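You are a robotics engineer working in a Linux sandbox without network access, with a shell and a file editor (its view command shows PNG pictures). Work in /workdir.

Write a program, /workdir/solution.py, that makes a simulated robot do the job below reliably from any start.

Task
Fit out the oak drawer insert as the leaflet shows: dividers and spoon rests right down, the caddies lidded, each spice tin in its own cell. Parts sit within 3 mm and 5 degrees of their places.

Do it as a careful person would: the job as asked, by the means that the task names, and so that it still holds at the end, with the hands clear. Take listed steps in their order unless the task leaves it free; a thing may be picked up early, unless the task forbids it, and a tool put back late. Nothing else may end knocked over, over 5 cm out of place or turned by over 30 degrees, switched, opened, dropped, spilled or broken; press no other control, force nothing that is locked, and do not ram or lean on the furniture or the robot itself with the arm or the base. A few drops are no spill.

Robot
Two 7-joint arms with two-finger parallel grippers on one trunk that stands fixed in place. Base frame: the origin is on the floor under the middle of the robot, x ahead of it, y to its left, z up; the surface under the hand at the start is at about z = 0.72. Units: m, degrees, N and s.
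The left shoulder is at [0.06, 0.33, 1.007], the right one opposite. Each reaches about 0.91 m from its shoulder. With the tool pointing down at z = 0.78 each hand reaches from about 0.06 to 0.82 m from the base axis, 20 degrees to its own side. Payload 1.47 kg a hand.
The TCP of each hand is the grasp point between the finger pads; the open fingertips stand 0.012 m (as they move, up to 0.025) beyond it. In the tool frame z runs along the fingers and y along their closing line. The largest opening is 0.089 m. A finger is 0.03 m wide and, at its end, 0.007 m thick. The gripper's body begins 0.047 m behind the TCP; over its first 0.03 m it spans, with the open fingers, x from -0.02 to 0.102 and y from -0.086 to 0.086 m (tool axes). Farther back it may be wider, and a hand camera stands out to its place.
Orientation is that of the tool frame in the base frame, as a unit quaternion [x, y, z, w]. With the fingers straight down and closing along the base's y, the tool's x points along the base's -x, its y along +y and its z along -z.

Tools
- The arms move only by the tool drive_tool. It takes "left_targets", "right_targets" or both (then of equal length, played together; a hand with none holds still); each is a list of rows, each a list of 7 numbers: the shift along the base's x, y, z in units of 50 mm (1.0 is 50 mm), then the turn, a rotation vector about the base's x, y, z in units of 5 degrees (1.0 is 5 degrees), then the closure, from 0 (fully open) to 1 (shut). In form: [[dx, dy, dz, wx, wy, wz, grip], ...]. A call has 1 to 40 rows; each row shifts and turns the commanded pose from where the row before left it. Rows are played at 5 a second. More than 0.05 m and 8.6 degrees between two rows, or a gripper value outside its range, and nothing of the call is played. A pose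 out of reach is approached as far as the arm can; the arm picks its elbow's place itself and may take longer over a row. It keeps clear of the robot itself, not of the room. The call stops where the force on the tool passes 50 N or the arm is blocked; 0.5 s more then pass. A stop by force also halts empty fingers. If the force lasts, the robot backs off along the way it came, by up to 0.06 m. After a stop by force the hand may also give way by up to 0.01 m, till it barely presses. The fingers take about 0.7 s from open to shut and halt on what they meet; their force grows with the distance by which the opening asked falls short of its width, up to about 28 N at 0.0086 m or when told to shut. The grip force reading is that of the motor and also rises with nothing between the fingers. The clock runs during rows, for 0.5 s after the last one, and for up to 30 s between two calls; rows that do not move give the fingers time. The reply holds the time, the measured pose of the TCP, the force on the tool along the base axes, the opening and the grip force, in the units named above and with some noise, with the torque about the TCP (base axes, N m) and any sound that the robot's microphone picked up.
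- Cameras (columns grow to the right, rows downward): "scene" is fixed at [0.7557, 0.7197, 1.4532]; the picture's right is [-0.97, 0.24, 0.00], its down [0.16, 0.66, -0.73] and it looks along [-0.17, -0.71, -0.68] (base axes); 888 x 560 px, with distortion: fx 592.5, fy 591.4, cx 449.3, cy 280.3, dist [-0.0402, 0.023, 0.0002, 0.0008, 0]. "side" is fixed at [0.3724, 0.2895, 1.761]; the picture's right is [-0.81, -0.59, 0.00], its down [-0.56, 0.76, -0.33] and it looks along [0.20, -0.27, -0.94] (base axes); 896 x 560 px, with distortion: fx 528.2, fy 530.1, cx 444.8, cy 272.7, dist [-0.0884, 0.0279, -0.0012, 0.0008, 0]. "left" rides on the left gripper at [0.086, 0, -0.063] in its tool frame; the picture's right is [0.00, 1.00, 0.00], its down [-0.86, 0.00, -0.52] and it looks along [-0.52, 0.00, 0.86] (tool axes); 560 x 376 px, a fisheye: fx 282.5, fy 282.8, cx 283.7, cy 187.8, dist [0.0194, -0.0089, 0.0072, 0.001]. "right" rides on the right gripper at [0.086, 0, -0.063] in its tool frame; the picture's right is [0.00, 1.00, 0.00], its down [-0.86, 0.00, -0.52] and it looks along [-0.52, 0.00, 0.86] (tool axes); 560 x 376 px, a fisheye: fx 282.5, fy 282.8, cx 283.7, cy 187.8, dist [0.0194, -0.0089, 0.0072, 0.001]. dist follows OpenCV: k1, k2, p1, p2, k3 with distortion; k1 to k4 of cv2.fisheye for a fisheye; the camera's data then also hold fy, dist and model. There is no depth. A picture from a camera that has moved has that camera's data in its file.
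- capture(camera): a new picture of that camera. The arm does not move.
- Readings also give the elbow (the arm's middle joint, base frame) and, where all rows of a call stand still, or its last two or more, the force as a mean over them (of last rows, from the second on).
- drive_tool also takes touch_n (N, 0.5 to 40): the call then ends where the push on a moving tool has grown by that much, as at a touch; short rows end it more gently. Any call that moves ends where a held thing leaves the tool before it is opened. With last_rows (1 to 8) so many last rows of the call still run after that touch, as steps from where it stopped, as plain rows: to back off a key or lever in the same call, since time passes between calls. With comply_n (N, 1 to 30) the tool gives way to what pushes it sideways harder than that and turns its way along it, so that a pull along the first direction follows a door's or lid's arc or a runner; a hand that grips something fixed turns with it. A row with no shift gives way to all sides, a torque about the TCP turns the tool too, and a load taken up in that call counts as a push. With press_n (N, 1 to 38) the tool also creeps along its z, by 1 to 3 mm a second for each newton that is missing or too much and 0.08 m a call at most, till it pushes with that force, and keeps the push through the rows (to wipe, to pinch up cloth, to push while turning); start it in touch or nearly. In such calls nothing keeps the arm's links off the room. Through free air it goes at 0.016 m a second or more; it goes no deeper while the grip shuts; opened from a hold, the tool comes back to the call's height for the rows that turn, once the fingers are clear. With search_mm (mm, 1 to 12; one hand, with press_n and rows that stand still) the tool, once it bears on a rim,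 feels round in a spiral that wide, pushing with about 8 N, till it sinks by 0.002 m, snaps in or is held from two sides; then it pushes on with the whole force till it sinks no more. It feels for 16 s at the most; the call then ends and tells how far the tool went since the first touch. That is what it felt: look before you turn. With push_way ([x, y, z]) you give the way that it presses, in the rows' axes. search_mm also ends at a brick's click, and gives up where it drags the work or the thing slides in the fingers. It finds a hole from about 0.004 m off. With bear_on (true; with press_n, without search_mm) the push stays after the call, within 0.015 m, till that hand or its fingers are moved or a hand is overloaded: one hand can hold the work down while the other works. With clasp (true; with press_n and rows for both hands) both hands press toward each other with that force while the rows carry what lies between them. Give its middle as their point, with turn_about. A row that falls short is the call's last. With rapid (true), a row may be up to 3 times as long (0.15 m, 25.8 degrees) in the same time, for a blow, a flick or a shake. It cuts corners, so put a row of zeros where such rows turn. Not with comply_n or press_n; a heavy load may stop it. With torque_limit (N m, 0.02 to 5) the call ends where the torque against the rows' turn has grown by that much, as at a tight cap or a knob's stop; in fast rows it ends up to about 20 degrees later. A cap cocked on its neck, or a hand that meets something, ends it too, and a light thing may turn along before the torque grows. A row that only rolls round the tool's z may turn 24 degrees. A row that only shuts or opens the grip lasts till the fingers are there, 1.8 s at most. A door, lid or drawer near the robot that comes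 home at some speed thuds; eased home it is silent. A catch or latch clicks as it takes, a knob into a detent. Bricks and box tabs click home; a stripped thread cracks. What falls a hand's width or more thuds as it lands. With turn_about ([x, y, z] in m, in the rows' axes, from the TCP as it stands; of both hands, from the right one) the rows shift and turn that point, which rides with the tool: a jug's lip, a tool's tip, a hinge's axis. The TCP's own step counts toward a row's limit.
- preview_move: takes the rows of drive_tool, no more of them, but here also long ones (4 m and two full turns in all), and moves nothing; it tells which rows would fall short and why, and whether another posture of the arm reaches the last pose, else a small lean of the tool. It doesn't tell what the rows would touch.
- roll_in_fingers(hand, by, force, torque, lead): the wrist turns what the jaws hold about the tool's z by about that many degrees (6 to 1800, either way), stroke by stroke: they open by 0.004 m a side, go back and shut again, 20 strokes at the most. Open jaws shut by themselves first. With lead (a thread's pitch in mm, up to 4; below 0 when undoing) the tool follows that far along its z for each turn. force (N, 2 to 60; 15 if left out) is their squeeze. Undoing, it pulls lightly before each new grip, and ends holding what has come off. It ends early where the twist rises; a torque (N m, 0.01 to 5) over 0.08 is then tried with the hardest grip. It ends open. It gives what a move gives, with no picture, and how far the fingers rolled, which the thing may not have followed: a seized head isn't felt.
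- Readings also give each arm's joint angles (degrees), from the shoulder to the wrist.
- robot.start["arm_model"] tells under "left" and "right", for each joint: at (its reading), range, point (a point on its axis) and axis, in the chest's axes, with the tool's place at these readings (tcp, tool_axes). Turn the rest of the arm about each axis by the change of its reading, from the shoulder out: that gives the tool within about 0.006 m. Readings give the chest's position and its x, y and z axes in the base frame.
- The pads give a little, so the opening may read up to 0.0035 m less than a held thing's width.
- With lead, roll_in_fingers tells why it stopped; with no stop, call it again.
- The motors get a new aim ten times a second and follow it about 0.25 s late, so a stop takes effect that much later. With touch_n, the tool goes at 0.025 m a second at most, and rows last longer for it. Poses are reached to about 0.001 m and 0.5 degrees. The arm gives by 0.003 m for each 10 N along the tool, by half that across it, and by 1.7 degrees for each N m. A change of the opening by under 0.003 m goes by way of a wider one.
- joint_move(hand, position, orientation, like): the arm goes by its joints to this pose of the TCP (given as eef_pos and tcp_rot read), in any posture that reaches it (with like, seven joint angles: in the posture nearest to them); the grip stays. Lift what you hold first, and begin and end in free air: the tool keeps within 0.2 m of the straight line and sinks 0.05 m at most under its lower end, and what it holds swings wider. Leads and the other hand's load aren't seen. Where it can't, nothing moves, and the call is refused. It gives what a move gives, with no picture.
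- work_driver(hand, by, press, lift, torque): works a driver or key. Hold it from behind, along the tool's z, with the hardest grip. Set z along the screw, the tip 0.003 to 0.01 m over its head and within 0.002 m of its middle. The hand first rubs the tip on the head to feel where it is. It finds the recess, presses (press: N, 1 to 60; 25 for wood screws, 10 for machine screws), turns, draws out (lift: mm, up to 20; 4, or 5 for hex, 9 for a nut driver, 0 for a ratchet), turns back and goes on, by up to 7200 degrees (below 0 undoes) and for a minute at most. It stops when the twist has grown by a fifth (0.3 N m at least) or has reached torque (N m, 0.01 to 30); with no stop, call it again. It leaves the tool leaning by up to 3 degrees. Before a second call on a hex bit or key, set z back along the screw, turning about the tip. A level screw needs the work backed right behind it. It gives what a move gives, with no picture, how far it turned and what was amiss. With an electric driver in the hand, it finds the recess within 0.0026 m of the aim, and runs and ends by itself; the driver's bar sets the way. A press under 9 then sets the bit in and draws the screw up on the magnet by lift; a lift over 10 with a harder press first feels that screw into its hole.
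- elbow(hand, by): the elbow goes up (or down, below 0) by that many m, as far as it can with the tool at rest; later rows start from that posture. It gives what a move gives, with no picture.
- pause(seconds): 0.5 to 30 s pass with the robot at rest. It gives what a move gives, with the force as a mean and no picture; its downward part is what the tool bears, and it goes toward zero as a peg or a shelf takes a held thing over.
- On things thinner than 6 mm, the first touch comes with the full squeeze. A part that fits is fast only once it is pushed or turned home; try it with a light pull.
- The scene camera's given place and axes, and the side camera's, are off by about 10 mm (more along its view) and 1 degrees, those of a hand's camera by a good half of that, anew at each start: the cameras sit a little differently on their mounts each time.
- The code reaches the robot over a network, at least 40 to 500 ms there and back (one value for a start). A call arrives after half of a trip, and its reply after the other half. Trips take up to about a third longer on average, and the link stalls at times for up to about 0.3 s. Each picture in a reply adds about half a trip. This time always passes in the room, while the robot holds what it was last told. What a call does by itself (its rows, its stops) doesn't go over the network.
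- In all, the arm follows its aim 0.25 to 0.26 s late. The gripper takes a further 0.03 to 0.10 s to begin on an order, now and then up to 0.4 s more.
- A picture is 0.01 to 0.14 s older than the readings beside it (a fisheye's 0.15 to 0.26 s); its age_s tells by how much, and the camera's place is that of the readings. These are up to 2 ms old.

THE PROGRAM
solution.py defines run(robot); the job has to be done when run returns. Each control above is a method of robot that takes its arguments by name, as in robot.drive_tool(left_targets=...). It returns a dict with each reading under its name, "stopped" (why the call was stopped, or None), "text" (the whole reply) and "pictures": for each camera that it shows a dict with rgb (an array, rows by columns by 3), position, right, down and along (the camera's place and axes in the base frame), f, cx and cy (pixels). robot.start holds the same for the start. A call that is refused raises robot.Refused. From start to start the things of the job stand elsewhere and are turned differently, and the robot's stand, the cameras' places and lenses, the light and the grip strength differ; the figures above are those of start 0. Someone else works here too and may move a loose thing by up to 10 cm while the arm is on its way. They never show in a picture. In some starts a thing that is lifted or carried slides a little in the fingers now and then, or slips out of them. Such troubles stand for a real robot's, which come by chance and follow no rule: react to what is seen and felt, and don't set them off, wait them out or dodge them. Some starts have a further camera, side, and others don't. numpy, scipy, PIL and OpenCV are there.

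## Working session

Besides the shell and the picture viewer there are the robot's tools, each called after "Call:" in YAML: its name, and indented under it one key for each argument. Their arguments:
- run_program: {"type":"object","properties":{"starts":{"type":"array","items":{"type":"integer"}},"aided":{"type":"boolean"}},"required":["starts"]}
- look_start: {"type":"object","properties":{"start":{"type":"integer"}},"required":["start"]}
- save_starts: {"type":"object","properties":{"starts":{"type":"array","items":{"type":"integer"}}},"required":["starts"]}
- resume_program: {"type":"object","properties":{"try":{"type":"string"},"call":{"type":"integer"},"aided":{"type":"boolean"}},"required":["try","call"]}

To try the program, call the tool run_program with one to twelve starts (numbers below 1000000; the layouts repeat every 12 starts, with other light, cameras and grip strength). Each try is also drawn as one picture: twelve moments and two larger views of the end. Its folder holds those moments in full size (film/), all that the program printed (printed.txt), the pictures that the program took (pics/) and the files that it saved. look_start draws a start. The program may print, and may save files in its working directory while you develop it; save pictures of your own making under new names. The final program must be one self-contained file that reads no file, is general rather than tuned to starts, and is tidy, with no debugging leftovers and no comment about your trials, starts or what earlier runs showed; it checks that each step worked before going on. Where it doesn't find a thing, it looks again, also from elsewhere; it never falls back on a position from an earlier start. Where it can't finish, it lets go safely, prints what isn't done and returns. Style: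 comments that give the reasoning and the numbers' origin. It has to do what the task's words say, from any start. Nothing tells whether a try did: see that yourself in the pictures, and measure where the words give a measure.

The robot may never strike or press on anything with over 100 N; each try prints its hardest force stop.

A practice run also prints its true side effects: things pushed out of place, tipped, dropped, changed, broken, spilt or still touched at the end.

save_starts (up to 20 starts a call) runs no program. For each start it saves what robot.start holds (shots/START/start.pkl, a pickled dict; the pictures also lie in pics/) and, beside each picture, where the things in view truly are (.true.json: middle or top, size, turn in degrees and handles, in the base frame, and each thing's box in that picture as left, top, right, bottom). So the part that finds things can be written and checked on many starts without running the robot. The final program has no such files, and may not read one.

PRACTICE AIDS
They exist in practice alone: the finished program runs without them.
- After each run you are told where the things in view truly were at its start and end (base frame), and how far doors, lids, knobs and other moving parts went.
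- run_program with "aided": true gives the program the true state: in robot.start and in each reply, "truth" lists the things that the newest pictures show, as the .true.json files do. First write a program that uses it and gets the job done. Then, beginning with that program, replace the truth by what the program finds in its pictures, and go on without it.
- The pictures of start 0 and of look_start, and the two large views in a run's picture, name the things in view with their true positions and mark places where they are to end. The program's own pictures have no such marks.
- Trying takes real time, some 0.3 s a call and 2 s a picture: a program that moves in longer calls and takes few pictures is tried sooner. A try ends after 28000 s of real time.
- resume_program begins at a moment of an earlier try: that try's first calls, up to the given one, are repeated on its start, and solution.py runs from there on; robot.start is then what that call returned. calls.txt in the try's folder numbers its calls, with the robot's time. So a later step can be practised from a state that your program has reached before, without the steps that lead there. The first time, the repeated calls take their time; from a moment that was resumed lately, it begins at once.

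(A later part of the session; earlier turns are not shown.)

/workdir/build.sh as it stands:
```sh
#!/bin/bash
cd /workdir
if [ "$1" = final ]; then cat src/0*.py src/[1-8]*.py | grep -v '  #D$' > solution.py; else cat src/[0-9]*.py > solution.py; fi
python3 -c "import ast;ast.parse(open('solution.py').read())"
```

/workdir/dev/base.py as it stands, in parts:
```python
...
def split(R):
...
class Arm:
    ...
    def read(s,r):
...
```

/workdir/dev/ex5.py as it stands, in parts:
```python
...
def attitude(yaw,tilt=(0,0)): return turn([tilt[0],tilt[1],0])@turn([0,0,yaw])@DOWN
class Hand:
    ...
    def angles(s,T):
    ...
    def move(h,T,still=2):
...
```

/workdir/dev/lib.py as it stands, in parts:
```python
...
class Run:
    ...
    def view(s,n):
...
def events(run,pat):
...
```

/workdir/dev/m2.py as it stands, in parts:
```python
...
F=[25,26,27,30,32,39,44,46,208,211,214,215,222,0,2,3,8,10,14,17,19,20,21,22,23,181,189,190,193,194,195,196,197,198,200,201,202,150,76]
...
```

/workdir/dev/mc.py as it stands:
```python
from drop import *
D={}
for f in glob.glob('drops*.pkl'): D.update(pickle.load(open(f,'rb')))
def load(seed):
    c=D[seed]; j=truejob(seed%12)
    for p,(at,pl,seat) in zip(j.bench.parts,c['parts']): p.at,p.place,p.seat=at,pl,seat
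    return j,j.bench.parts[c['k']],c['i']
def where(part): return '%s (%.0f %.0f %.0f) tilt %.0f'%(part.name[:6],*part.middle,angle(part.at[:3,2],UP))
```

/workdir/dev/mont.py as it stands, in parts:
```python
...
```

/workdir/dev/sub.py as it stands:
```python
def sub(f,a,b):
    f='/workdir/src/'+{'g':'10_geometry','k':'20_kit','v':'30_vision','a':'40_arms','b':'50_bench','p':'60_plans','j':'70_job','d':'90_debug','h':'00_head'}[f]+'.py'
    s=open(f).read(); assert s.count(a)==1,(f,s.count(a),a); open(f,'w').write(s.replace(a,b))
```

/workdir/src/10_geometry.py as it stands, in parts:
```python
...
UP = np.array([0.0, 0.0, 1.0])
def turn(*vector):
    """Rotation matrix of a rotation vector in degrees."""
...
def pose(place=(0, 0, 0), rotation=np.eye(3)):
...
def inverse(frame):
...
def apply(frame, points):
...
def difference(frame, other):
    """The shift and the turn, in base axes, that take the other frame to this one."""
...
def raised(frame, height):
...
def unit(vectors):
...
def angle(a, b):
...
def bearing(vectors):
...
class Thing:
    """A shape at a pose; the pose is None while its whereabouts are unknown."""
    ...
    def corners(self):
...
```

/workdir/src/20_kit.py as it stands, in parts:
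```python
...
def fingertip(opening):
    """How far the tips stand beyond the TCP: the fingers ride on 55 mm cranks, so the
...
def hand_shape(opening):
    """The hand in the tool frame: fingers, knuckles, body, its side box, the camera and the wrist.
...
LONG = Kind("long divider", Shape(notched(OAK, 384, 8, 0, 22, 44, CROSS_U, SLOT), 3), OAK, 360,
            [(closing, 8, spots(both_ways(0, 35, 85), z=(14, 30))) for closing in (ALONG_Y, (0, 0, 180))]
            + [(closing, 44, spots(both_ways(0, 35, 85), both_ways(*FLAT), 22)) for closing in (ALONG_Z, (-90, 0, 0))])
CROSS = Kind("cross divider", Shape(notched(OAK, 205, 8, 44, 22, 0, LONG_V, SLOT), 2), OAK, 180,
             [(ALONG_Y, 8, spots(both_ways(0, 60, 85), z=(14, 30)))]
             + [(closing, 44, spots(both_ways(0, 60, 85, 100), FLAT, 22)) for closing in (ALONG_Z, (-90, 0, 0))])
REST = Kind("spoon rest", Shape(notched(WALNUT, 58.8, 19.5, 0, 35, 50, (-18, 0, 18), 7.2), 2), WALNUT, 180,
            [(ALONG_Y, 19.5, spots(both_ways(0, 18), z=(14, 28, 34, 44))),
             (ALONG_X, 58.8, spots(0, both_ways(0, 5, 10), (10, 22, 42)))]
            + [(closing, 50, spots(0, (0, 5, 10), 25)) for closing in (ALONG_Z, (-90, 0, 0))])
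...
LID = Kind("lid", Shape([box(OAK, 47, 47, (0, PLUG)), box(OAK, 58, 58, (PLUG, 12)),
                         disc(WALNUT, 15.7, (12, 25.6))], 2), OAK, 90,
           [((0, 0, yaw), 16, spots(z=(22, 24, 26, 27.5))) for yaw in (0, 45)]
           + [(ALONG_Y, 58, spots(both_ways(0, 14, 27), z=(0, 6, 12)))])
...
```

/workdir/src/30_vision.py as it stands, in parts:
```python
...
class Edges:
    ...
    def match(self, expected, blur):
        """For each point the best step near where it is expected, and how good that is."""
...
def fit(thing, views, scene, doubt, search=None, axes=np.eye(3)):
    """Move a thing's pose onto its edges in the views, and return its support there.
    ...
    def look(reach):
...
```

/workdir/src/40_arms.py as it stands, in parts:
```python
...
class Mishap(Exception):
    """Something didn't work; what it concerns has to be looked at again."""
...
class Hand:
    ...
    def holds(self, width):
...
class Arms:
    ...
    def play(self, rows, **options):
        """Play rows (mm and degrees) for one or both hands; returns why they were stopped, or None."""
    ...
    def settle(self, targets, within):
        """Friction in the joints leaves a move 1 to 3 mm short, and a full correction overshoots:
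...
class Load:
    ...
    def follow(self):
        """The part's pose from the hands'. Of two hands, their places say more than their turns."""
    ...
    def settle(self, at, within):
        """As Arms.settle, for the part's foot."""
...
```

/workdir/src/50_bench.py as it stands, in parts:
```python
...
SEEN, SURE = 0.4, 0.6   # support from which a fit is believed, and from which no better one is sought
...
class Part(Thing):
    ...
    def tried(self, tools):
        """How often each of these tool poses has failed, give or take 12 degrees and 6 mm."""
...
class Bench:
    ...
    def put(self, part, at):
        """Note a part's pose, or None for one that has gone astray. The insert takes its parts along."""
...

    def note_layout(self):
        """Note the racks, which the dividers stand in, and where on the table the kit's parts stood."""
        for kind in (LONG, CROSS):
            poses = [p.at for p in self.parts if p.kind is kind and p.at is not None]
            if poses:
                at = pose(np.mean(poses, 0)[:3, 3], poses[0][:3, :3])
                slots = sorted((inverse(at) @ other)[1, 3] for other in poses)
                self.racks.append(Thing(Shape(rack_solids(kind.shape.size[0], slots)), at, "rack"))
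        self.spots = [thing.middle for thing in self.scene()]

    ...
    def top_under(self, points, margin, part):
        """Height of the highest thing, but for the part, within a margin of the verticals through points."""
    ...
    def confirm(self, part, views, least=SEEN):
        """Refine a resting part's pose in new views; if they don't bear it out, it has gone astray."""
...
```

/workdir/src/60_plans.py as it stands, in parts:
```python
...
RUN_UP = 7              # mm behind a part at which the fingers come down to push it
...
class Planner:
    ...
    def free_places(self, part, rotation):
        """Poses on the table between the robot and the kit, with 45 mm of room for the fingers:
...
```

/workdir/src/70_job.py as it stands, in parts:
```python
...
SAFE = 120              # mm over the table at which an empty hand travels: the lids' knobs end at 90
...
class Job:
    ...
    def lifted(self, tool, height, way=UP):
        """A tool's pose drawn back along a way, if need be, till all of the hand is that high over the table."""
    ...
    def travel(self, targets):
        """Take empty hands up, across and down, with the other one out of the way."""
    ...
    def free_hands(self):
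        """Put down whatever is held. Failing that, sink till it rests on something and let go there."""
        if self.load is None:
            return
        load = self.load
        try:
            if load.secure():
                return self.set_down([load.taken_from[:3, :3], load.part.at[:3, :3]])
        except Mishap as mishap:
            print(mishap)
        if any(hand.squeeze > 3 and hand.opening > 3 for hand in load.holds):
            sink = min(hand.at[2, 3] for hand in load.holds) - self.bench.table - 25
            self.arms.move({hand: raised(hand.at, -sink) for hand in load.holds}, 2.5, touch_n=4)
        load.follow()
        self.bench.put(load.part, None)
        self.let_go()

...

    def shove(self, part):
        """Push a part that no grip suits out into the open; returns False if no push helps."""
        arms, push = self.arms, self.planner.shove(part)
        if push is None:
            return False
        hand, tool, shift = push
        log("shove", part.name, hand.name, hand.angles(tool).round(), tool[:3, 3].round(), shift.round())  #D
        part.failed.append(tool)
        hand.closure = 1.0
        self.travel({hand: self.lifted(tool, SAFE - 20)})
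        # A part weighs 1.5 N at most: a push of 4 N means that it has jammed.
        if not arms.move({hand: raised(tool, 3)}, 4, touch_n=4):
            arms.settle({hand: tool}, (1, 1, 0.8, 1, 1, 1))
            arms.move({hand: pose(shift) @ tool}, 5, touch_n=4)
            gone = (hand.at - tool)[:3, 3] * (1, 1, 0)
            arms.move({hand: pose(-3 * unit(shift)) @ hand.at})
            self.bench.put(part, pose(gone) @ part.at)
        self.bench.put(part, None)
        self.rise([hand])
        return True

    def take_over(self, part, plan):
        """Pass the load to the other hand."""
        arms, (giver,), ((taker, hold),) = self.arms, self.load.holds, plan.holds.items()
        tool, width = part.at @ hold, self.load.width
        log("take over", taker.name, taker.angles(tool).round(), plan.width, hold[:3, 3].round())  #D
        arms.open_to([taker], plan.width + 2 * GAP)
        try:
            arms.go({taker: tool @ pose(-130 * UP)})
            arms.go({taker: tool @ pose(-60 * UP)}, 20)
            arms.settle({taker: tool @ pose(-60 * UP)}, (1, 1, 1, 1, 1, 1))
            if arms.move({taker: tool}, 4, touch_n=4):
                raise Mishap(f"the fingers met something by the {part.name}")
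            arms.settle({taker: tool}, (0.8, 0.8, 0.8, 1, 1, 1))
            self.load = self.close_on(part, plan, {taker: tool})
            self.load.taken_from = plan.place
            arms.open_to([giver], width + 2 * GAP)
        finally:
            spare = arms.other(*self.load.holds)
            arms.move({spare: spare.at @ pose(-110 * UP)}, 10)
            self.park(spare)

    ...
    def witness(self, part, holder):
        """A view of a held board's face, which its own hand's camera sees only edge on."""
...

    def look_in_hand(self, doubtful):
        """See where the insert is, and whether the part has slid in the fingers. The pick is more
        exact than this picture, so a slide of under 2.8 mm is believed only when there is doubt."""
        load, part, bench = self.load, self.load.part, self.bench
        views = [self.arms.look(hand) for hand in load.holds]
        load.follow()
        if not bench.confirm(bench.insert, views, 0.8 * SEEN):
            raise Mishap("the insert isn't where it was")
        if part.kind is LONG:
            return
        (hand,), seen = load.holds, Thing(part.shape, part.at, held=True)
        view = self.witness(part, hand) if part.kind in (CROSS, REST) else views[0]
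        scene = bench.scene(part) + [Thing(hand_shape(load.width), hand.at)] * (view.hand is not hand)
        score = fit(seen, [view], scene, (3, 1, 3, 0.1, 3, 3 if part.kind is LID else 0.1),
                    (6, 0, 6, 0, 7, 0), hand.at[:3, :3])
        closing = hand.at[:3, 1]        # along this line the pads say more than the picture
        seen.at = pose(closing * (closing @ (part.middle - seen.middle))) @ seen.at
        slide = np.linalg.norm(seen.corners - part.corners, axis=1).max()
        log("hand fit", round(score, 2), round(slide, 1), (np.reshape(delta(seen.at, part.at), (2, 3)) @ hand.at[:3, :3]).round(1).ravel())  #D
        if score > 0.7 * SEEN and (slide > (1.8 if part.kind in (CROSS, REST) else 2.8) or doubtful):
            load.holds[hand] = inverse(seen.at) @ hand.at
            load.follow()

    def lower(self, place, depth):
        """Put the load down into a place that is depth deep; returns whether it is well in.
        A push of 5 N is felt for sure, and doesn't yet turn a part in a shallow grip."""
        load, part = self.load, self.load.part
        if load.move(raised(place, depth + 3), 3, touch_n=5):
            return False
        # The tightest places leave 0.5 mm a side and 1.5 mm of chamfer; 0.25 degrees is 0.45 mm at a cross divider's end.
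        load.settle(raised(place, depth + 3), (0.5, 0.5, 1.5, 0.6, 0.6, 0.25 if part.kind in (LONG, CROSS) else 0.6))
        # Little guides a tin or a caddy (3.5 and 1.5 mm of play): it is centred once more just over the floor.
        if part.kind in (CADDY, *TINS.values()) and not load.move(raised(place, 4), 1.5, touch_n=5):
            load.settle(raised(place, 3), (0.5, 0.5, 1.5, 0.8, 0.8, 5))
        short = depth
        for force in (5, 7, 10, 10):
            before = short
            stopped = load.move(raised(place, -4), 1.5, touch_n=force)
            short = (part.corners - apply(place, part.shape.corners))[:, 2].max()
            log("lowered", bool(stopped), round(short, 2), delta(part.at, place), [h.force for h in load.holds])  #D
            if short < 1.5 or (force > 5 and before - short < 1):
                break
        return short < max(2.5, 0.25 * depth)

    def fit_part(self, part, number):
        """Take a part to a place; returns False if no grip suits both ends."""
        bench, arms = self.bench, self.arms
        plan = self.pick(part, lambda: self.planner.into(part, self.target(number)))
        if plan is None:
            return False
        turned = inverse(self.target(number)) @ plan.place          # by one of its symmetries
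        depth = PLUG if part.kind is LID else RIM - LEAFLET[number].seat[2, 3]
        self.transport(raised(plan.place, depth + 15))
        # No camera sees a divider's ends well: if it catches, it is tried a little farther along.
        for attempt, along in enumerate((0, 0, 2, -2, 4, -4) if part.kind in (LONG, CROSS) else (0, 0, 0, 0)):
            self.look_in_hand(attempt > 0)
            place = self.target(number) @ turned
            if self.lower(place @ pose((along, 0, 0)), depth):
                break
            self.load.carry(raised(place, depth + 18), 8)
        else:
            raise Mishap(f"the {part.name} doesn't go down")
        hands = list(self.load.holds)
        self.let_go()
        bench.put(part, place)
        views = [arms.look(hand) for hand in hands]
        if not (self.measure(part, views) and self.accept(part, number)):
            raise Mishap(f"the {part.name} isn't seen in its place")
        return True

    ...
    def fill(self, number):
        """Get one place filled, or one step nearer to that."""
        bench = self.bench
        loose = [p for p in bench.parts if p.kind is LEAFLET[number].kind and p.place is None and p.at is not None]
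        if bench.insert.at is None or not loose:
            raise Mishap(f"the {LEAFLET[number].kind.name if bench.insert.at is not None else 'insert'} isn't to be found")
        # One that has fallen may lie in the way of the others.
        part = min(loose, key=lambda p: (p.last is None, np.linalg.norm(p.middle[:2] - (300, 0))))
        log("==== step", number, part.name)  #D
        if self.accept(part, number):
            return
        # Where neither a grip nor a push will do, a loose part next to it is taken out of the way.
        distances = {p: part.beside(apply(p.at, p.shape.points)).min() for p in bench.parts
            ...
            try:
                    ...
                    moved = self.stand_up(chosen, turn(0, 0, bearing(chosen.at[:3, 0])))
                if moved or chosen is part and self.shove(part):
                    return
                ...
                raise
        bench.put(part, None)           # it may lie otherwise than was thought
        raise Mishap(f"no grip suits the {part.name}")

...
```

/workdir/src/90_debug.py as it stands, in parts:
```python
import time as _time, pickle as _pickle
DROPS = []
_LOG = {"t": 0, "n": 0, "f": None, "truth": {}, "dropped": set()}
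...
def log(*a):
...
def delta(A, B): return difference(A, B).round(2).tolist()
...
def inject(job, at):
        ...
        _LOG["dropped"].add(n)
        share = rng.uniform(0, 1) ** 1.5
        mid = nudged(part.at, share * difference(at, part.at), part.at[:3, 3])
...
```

View /workdir/view/a.png

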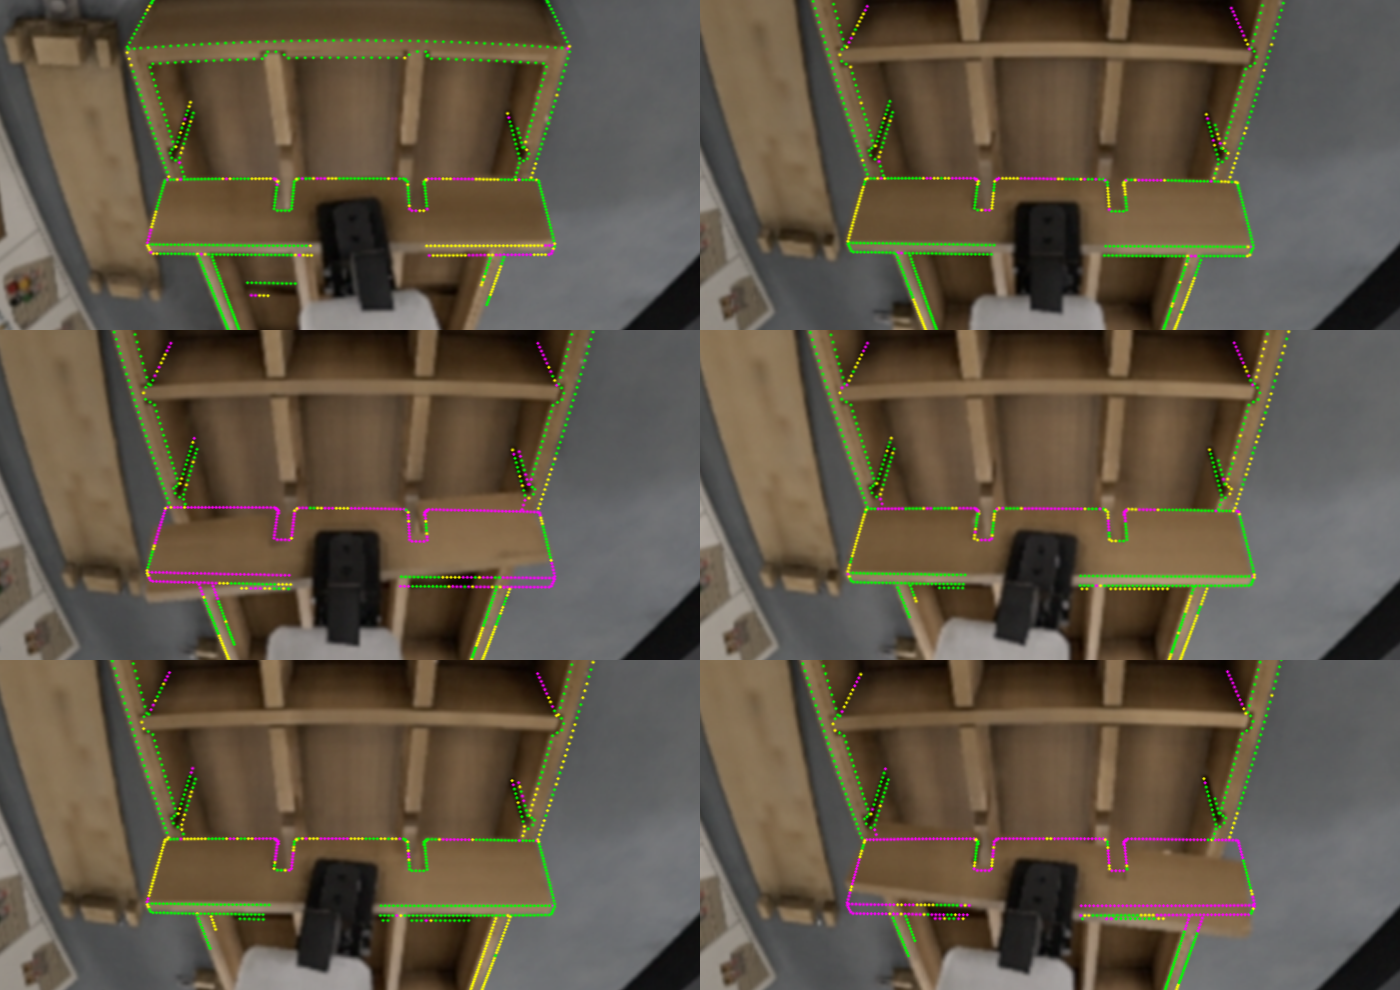

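```bash
cd /workdir/dev; cat > st.py <<'E'
import re,glob,sys,collections
import numpy as np
C=collections.defaultdict(list); acc=collections.defaultdict(list); hf=collections.defaultdict(list)
for f in sorted(sum([glob.glob(f'/workdir/runs/{a}*/log.txt') for a in sys.argv[1:]],[])):
    s=f.split('start')[1].split('/')[0]
    for blk in re.split(r'==== ',open(f).read())[1:]:
        m=re.match(r'step \d+ (.*)',blk)
        if m:
            k=m.group(1).split()[-1] if 'tin' in m.group(1) else m.group(1); n=blk.count('confirm insert') if 'MISHAP' not in blk else blk.split('MISHAP')[0].count('confirm insert')
            C[k].append((s,n))
            for x in re.findall(r'hand fit ([\d.]+) ([\d.]+)',blk)[:1]: hf[k].append((float(x[0]),float(x[1]),s))
        else:
            for name,d,a in re.findall(r'accept (.*?) \[\s*([\d.]+)\s+([\d.]+)',blk.split('search')[0]): acc[name.split()[-1] if 'tin' in name else name].append((float(d),float(a)))
for k,v in C.items():
    h=np.array([x[:2] for x in hf[k]] or [[0,0]])
    print(k,len(v),'retries',[x for x in v if x[1]>1],'| inspect max',np.max(acc[k],0),'mean',np.mean(acc[k],0).round(1),'| fit p10',np.percentile(h[:,0],10).round(2),'slides',[x[1:] for x in hf[k] if x[1]>2.8])
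E
python3 st.py 015
```

```text
long divider 24 retries [] | inspect max [1.15 0.77] mean [0.7 0.3] | fit p10 0.0 slides []
cross divider 25 retries [('23', 6)] | inspect max [1.5  0.45] mean [0.8 0.2] | fit p10 0.63 slides [(5.6, '34')]
spoon rest 43 retries [('27', 4), ('28', 4)] | inspect max [1.61 1.43] mean [0.9 0.6] | fit p10 0.36 slides [(5.9, '24'), (5.6, '28'), (3.0, '31')]
caddy 25 retries [] | inspect max [2.03 0.87] mean [1.  0.4] | fit p10 0.54 slides [(6.1, '26'), (5.6, '34')]
lid 25 retries [('27', 2), ('28', 2)] | inspect max [1.83 1.16] mean [1.  0.6] | fit p10 0.54 slides [(3.2, '30')]
tin 51 retries [] | inspect max [2.18 2.31] mean [1.  0.8] | fit p10 0.49 slides []
```

```bash
cd /workdir/dev; cat > w3.py <<'E'
from lib import *
W={'spoon rest':19.5,'cross divider':8}
for s in range(23+int(sys.argv[1]),35,2):
    run=f'015_start{s}'; R=Run(run)
    for n,kind,l in events(run,'hand fit'):
        if kind not in W: continue
        k=max(m for m in R.ns if m<=n); v=R.view(k); sc=R.scene(k); kk=max(m for m in R.ns if m<k); tool=R.P[kk]['at']
        part=min([t for t in sc if t.name==kind],key=lambda t:np.linalg.norm(t.middle-tool[:3,3]))
        ins=[t for t in sc if t.name=='insert'][0]; seen=Thing(ins.shape,ins.at)
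        if fit(seen,[v],[t for t in sc if t is not ins],(1,1,.5,.01,.01,.2))>SEEN: v.given=ins.at@inverse(seen.at)@v.given
        scene=[t for t in sc if t is not part]+[Thing(hand_shape(W[kind]),tool)]; out=[]
        for sink in (0,10,20):
            t=Thing(part.shape,raised(part.at,-sink),held=True)
            sco=fit(t,[v],scene,(3,1,3,.1,3,.1),(6,0,6,0,7,0),tool[:3,:3])
            d=(np.reshape(difference(t.at,part.at),(2,3))@tool[:3,:3]).ravel()
            out.append((round(sco,2),round(d[2],1),round(d[4],1)))
        best=max(out)
        if out[0][0]<0.5 or abs(best[1]-out[0][1])>1.5: print(s,n,kind[:5],out,flush=True)
E
(python3 w3.py 0 > /tmp/a0 & python3 w3.py 1 > /tmp/a1; wait); cat /tmp/a0 /tmp/a1
```

```text
23 434 spoon [(0.45, -0.1, 0.0), (0.34, 8.1, 0.1), (0.3, 17.4, 0.4)]
23 463 spoon [(0.38, 0.6, 0.1), (0.3, 11.1, 1.2), (0.27, 17.8, 0.3)]
25 286 spoon [(0.46, -0.9, 0.4), (0.19, 9.0, -0.1), (0.17, 18.9, -0.1)]
25 316 spoon [(0.43, 0.2, 0.1), (0.43, 0.7, 0.1), (0.17, 19.3, 0.1)]
25 346 spoon [(0.48, -0.1, 0.3), (0.47, 1.0, 0.2), (0.26, 16.3, -0.4)]
27 278 spoon [(0.2, 0.2, -0.9), (0.28, 10.3, -1.5), (0.34, 18.7, -1.1)]
27 290 spoon [(0.27, 0.2, 0.6), (0.35, 10.4, -0.1), (0.39, 18.7, -0.5)]
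27 302 spoon [(0.24, 0.6, -0.9), (0.31, 10.1, -1.1), (0.35, 18.9, -1.1)]
27 316 spoon [(0.26, 0.1, -0.0), (0.31, 9.9, -0.8), (0.36, 18.8, -0.6)]
27 355 spoon [(0.36, -0.9, 0.8), (0.24, 10.9, 1.2), (0.2, 20.3, 0.6)]
27 381 spoon [(0.35, -0.4, -0.0), (0.25, 10.2, 1.0), (0.2, 20.1, -0.5)]
27 409 spoon [(0.34, -1.0, 1.1), (0.27, 12.8, 0.5), (0.22, 19.1, 0.1)]
29 268 spoon [(0.47, -1.2, 0.2), (0.27, 8.9, 0.3), (0.22, 18.4, 0.6)]
29 298 spoon [(0.42, 1.7, -1.2), (0.41, 2.1, -1.4), (0.23, 19.4, 0.3)]
29 328 spoon [(0.35, -0.2, 0.3), (0.27, 8.9, 0.4), (0.2, 19.3, 0.5)]
31 337 spoon [(0.36, 2.8, 0.3), (0.31, 8.2, 0.0), (0.23, 18.3, -0.2)]
33 299 spoon [(0.42, -0.7, 0.2), (0.41, -0.4, -0.6), (0.18, 19.1, -0.9)]
33 324 spoon [(0.34, -0.2, -0.3), (0.22, 9.4, 0.6), (0.16, 18.0, 0.0)]
24 387 spoon [(0.42, 0.3, 0.2), (0.42, 0.7, -0.2), (0.25, 17.3, 1.0)]
26 396 spoon [(0.43, -1.3, 0.1), (0.22, 7.7, -1.0), (0.14, 19.3, -1.2)]
28 341 spoon [(0.22, 0.2, 5.9), (0.51, 19.1, 6.8), (0.51, 19.7, 6.2)]
28 349 spoon [(0.32, -0.4, 5.6), (0.58, 19.6, 6.6), (0.58, 20.1, 6.2)]
28 357 spoon [(0.22, 0.5, 0.6), (0.29, 9.6, 1.6), (0.53, 20.7, 2.7)]
28 371 spoon [(0.22, 0.5, 0.1), (0.5, 20.1, 1.4), (0.52, 20.8, 1.6)]
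30 268 spoon [(0.41, -0.3, 0.1), (0.3, 10.9, 0.3), (0.29, 16.4, 1.0)]
30 295 spoon [(0.48, 0.1, 0.1), (0.28, 12.2, -0.7), (0.27, 19.0, -0.5)]
32 325 spoon [(0.46, -1.1, 0.1), (0.27, 7.8, -1.5), (0.21, 19.7, -0.5)]
```

```bash
cd /workdir/dev; python3 - <<'E'
from sub import sub
s=open('/workdir/src/70_job.py').read()
a=s.index('    def look_in_hand('); b=s.index('    def lower(')
s=s[:a]+'''    def look_in_hand(self, doubtful):
        """See where the insert is, and whether the part has slid in the fingers. The pick is more exact
        than this picture, so a slide within its error is believed only when there is doubt."""
        load, part, bench = self.load, self.load.part, self.bench
        views = [self.arms.look(hand) for hand in load.holds]
        load.follow()
        if not bench.confirm(bench.insert, views, 0.8 * SEEN):
            raise Mishap("the insert isn't where it was")
        if part.kind is LONG:
            return
        (hand,), fits = load.holds, []
        view, error = (self.witness(part, hand), 1.8) if part.kind in (CROSS, REST) else (views[0], 2.8)
        scene = bench.scene(part) + [Thing(hand_shape(load.width), hand.at)] * (view.hand is not hand)
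        # It may have sunk by nearly as much as the fingers reached down over it.
        for sink in np.arange(0, max(1, part.corners[:, 2].max() - hand.at[2, 3] + fingertip(load.width) - 4), 9):
            seen = Thing(part.shape, raised(part.at, -sink), held=True)
            fits.append((fit(seen, [view], scene, (3, 1, 3, 0.1, 3, 3 if part.kind is LID else 0.1),
                             (6, 0, 6, 0, 7, 0), hand.at[:3, :3]) - 0.04 * (sink > 0), seen))
        score, seen = max(fits, key=lambda found: found[0])
        closing = hand.at[:3, 1]        # along this line the pads say more than the picture
        seen.at = pose(closing * (closing @ (part.middle - seen.middle))) @ seen.at
        slide = np.linalg.norm(seen.corners - part.corners, axis=1).max()
        log("hand fit", round(score, 2), round(slide, 1), (np.reshape(delta(seen.at, part.at), (2, 3)) @ hand.at[:3, :3]).round(1).ravel())  #D
        if score > 0.7 * SEEN and (slide > error or doubtful):
            load.holds[hand] = inverse(seen.at) @ hand.at
            load.follow()

'''+s[b:]
open('/workdir/src/70_job.py','w').write(s)
sub('j','''        # No camera sees a divider's ends well: if it catches, it is tried a little farther along.
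        for attempt, along in enumerate((0, 0, 2, -2, 4, -4) if part.kind in (LONG, CROSS) else (0, 0, 0, 0)):''',
'''        # A divider has under 2 mm of play along its length: if it catches, it is tried farther along.
        for attempt, along in enumerate((0, 0, -1.2, 1.2, -2.4, 2.4, -3.6, 3.6) if part.kind in (LONG, CROSS) else (0, 0, 0, 0)):''')
E
cd ..; ./lg 015 28 | grep -A12 "^c341" | cut -c1-100 | head -3; ./raw 015 28 341 349 l | cut -c1-120; for s in 27 28; do ./lg 015 $s 'step 9' 120 'step 11' | grep -v 'confirm\|accept\|measure'; done
```

```text
c341 hand fit 0.22 5.6 [ 0.6 -0. 0.2 -0. 5.9 0. ]
c345 confirm insert 0.85 [0.47 -0.26 -0.1 0 -0 -0.04]
c349 hand fit 0.33 5 [ 1. 0. -0.4 0. 5.6 0. ]
 595.9 c341 > l [512.4, 103.5, 843.6] o20.3/25 F[0, 0, 0] j[9, 46, 15, 280] 
 595.9 c341 hand fit 0.22 5.6 [ 0.6 -0. 0.2 -0. 5.9 0. ]
 597.4 c342 > l [511.2, 103.5, 839.7] o20.3/25 F[-1, 1, 1] j[9, 45, 15, 279] row 3 (left hand): touch
 598.3 c343 > l [510.8, 103.6, 839.6] o20.3/26 F[0, 0, 1] j[9, 45, 16, 280] 
 599.3 c344 > l [510.7, 103.8, 839.6] o20.3/25 F[0, -1, 3] j[9, 45, 15, 280] 
 599.3 c345 confirm insert 0.85 [0.47, -0.26, -0.1, 0.0, -0.0, -0.04]
 600.8 c346 > l [510.7, 104.0, 839.6] o20.3/25 F[-1, -1, 2] j[9, 45, 15, 280] 
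 601.8 c347 > l [510.8, 104.0, 839.5] o20.3/25 F[1, -1, 3] j[9, 45, 15, 280] 
 603.4 c349 > l [510.7, 104.0, 839.5] o20.3/25 F[0, -1, 3] j[9, 45, 16, 280] 
 603.4 c349 hand fit 0.33 5.0 [ 1. 0. -0.4 0. 5.6 0. ]
c507 ==== step 9 lid
c507 plan lid 11.2 16 {'right': ([-14. -4. -15.] [ 0. 4. 42.])}
c522 hand fit 0.53 1.1 [ 0.4 0. 0.1 0. -0.9 -0.2]
c526 lowered True 4.35 [-0.14 0.19 4.25 -0.11 0.08 0.25] [[-0.6 -0.1 -0.4]]
c527 lowered True 4.15 [-0.24 0.29 4.05 -0.11 0.08 0.25] [[-1.3 0.  0.8]]
c530 hand fit 0.69 2.2 [ 0.5 -0. -0.6 0. -1.9 0.5]
c535 lowered True 0.37 [0.24 -0.03 0.23 -0.01 0.27 0.18] [[ 0.2 -0.1 0.3]]
c540 ==== step 10 lid
c540 plan lid 10.7 16 {'right': ([16. 2. -8.] [-2. 0. 43.])}
c555 hand fit 0.66 0.9 [-0.5 -0. 0.6 0. -0.1 0.1]
c558 lowered True 0.6 [0.45 -0.49 0.49 0.05 -0.18 0.11] [[ 0.  -0.3 0.7]]
c563 ==== inspect 6
c581 ==== step 11 pepper tin
c522 ==== step 9 lid
c522 plan lid 11.1 16 {'right': ([ -4. -1. -15.] [ 0. 4. 42.])}
c537 hand fit 0.66 0.9 [-0.6 0. 0.2 -0. -0.2 -0.2]
c544 lowered True 6.07 [1.22 2.44 6.03 -0.07 0.03 -0.06] [[ 0.2 -0.5 -0.2]]
c545 lowered True 5.16 [0.83 1.4 5.04 0.14 -0.11 -0.02] [[-0.4 -1.1 0.1]]
c548 hand fit 0.63 2.1 [-0.9 0.1 -0.2 0. -0.7 -1.9]
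c550 lowered True -0.98 [-0.59 0.84 -1.12 0.23 -0.09 -0.05] [[-0.2 1.  0.9]]
c555 ==== step 10 lid
c555 plan lid 11.2 16 {'right': ([ 14. 4. -15.] [-3. 3. 42.])}
c569 hand fit 0.61 1.2 [ 0.9 -0. -0.2 0. 0.1 0.4]
c573 lowered True 0.22 [0.14 -0.97 -0.15 0.56 -0.27 -0.1] [[-0.3 -0.3 1.6]]
c578 ==== inspect 6
c597 ==== step 11 pepper tin
```

```bash
cd /workdir/dev; python3 - <<'E'
from sub import sub
sub('p','''    def behind(self, part, way''','''    def clasp(self, part):
        """Where both hands' shut fingers come down to take a long divider by its ends, and the shift
        that then takes it to a free place; None if there is no room or reach for that."""
        bench, tools = self.bench, {}
        shifts = [(at - part.at)[:3, 3] for at in self.free_places(part, part.at[:3, :3]) if angle(at[:3, 0], part.at[:3, 0]) < 1]
        if part.kind is not LONG or not shifts:
            return None
        for hand in self.hands:
            way = unit(part.at[:3, 0] * [1, 1, 0]) * -hand.side * np.sign(part.at[1, 0])
            end = part.corners[np.argsort(part.corners @ way)[:4], 2]
            heights, least = {max(end.min(), bench.table) + 2, max(end.mean() - 10, end.min() + 2)}, np.inf
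            for height, quarter, swing, lean in itertools.product(heights, range(4), (0, 10, 20), range(0, 46, 5)):
                # For reach the wrist swings outward and leans back, which narrows the contact.
                rotation = turn(*swing * np.cross(way, UP)) @ turn(*lean * way * hand.side) @ attitude(bearing(way) + 90 * quarter)
                tool = self.behind(part, way, rotation, height)
                if tool is not None:
                    stages = np.array([pose(s) @ tool for s in (0 * way, RUN_UP * way, shifts[0] + 3 * UP)])
                    cost = self.cost(hand, stages, 0, 0, part).sum() + swing + 6 * (quarter % 2 == 0) + 15 * part.tried(tool)
                    if cost < least:
                        tools[hand], least = tool, cost
        return (tools, shifts[0]) if len(tools) == 2 else None

    def behind(self, part, way''')
E
cat > m5.py <<'E'
from m2 import *
for s in F[13:37][int(sys.argv[1])::2]:
    j,part,i=load(s); t0=time.time(); r=j.planner.clasp(part)
    print(s,where(part),r and ([(h.angles(t).round().astype(int).tolist(),round(apply(t,hand_shape(0).points)[:,2].min()-720)) for h,t in r[0].items()],r[1].round()),'%.0fs'%(time.time()-t0),flush=True)
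E
(python3 m5.py 0 > /tmp/a0 2>&1 & python3 m5.py 1 > /tmp/a1 2>&1; wait); cat /tmp/a0 /tmp/a1 | sed 's/array//; s/long d //'
```

```text
0 (773 -4 758) tilt 41 ([([0, 0, -15], 28), ([90, 0, -10], 28)], ([-438.,    4.,  -19.])) 1s
3 (724 -9 735) tilt 90 None 1s
10 (712 -5 724) tilt 90 ([([-90, 0, 0], 2), ([90, 0, 0], 2)], ([-377.,    5.,    0.])) 1s
17 (709 -13 733) tilt 64 ([([-2, 0, -5], 3), ([88, 0, -5], 3)], ([-374.,   13.,    0.])) 1s
20 (815 -16 737) tilt 131 ([([0, 0, -25], 7), ([0, 0, -20], 7)], ([-445.,   16.,    0.])) 1s
22 (800 -3 755) tilt 3 ([([-3, -1, -25], 35), ([-3, -2, -30], 15)], ([-430.,    3.,   -3.])) 1s
181 (698 15 729) tilt 103 None 1s
190 (723 7 736) tilt 56 ([([-90, 0, -5], 6), ([0, 0, -5], 6)], ([-388.,   -7.,    0.])) 1s
194 (794 -8 754) tilt 11 ([([0, 0, -20], 23), ([0, 0, -20], 15)], ([-459.,    8.,   -3.])) 1s
196 (686 -8 741) tilt 33 ([([-13, -2, -10], 11), ([-13, -2, -10], 11)], ([-316.,    8.,    0.])) 1s
198 (836 -15 724) tilt 90 ([([-90, 0, -25], 2), ([90, 0, -25], 2)], ([-501.,   15.,    0.])) 1s
201 (700 -17 724) tilt 90 None 1s
2 (710 5 734) tilt 60 ([([-4, -1, -10], 4), ([86, 0, 0], 4)], ([-375.,   -5.,    0.])) 1s
8 (766 -5 746) tilt 76 ([([0, 0, -15], 18), ([0, 0, -5], 18)], ([-396.,    5.,  -16.])) 1s
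14 (710 -1 733) tilt 63 ([([-2, 0, -10], 3), ([88, 0, 0], 3)], ([-375.,    1.,    0.])) 1s
19 (796 -15 754) tilt 3 ([([-2, -1, -20], 34), ([-2, -1, -30], 14)], ([-426.,   15.,   -2.])) 1s
21 (677 -24 738) tilt 47 None 1s
23 (846 -11 724) tilt 90 ([([-96, -3, -30], 2), ([84, -2, -20], 2)], ([-511.,   11.,    0.])) 1s
189 (672 -18 742) tilt 0 ([([-92, 0, 0], 12), ([-2, 0, 0], 12)], ([-302.,   18.,    0.])) 1s
193 (768 10 743) tilt 90 ([([-90, 0, -10], 21), ([90, 0, -10], 21)], ([-398.,  -10.,  -19.])) 0s
195 (818 -7 736) tilt 126 ([([0, 0, -25], 6), ([0, 0, -25], 6)], ([-448.,    7.,    0.])) 1s
197 (673 -3 742) tilt 0 ([([-95, -10, 1], 12), ([-5, 0, 0], 12)], ([-303.,    3.,    0.])) 1s
200 (793 -22 754) tilt 10 ([([1, 0, -20], 23), ([1, 0, -20], 15)], ([-423.,   22.,   -2.])) 1s
202 (684 -10 742) tilt 23 ([([1, 0, -10], 12), ([1, 0, 0], 12)], ([-349.,   10.,    0.])) 1s
```

```bash
cd /workdir/dev; python3 - <<'E'
from sub import sub
s=open('/workdir/src/70_job.py').read()
a=s.index('    def shove(self, part):'); b=s.index('    def take_over(')
s=s[:a]+'''    def come_beside(self, part, tools):
        """Bring shut fingers down to poses next to a part."""
        part.failed += tools.values()
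        for hand in tools:
            hand.closure = 1.0
        self.travel({hand: self.lifted(tool, SAFE - 20) for hand, tool in tools.items()})
        if self.arms.move({hand: raised(tool, 3) for hand, tool in tools.items()}, 4, touch_n=4):
            raise Mishap(f"the fingers met something by the {part.name}")
        self.arms.settle(tools, (1, 1, 0.8, 1, 1, 1))

    def shove(self, part):
        """Push a part that no grip suits out into the open; returns False if no push helps."""
        push = self.planner.shove(part)
        if push is None:
            return False
        hand, tool, shift = push
        log("shove", part.name, hand.name, hand.angles(tool).round(), tool[:3, 3].round(), shift.round())  #D
        self.come_beside(part, {hand: tool})
        # No part weighs over 1.5 N: a push of 4 N means that it has jammed.
        self.arms.move({hand: pose(shift) @ tool}, 5, touch_n=4)
        self.arms.move({hand: pose(-3 * unit(shift)) @ hand.at})
        self.bench.lose(part, pose((hand.at - tool)[:3, 3] * (1, 1, 0)) @ part.at)
        return True

    def clasp(self, part):
        """Lift a long divider that no grip suits by its ends, between both hands, and lay it down
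        in the open; returns False if that can't be done."""
        arms, plan = self.arms, self.planner.clasp(part)
        if plan is None:
            return False
        tools, shift = plan
        log("clasp", part.name, [(h.angles(t).round(), t[:3, 3].round()) for h, t in tools.items()], shift.round())  #D
        self.come_beside(part, tools)
        inward = {hand: unit((part.middle - tool[:3, 3]) * (1, 1, 0)) for hand, tool in tools.items()}
        if not arms.move({hand: pose((RUN_UP + 6) * inward[hand]) @ tool for hand, tool in tools.items()}, 1.5, touch_n=4):
            raise Mishap(f"the fingers didn't get the {part.name}")
        # The hands press within one call, so its 40 rows do it all: press, up, across, and down to 3 mm over the table.
        swept = np.vstack(np.linspace(part.corners, part.corners + shift, 30))
        up = (self.bench.top_under(swept, 30, part) + 25 - part.corners[:, 2].min()) * UP
        legs = ((3, 0 * UP), (8, up), (20, shift * (1, 1, 0)), (9, (shift[2] + 3) * UP - up))
        rows = [np.r_[leg / count, 0, 0, 0] for count, leg in legs for _ in range(count)]
        arms.play({hand: rows for hand in tools}, press_n=10, clasp=True)
        self.bench.lose(part, pose(np.mean([hand.at - tool for hand, tool in tools.items()], 0)[:3, 3]) @ part.at)
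        arms.move({hand: pose(-12 * inward[hand]) @ hand.at for hand in tools}, 3)
        return True

'''+s[b:]
s=s.replace("if moved or chosen is part and self.shove(part):","if moved or chosen is part and (self.clasp(part) or self.shove(part)):")
s=s.replace('''                if self.load is None:
                    bench.put(chosen, None)''','''                if self.load is None:
                    bench.lose(chosen)''')
s=s.replace('''        bench.put(part, None)           # it may''','''        bench.lose(part)                # it may''')
s=s.replace("self.bench.put(load.part, None)","self.bench.lose(load.part)")
open('/workdir/src/70_job.py','w').write(s)
sub('b','''    def note_layout(self):''','''    def lose(self, part, likely=None):
        """Note that a part has to be looked for, from a likely pose or else from where it was."""
        self.put(part, part.at if likely is None else likely)
        self.put(part, None)

    def note_layout(self):''')
sub('d',"DROPS = []","DROPS = [((0,1),.5),((2,3),1),((9,10),.7),((4,5,6),.3)]")
sub('d',"share = rng.uniform(0, 1) ** 1.5","share = rng.uniform(0, 1) ** 1.5 * (0.3 if n < 4 else 1)")
E
cd ..; ./build.sh
```

```text
(no output)
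```

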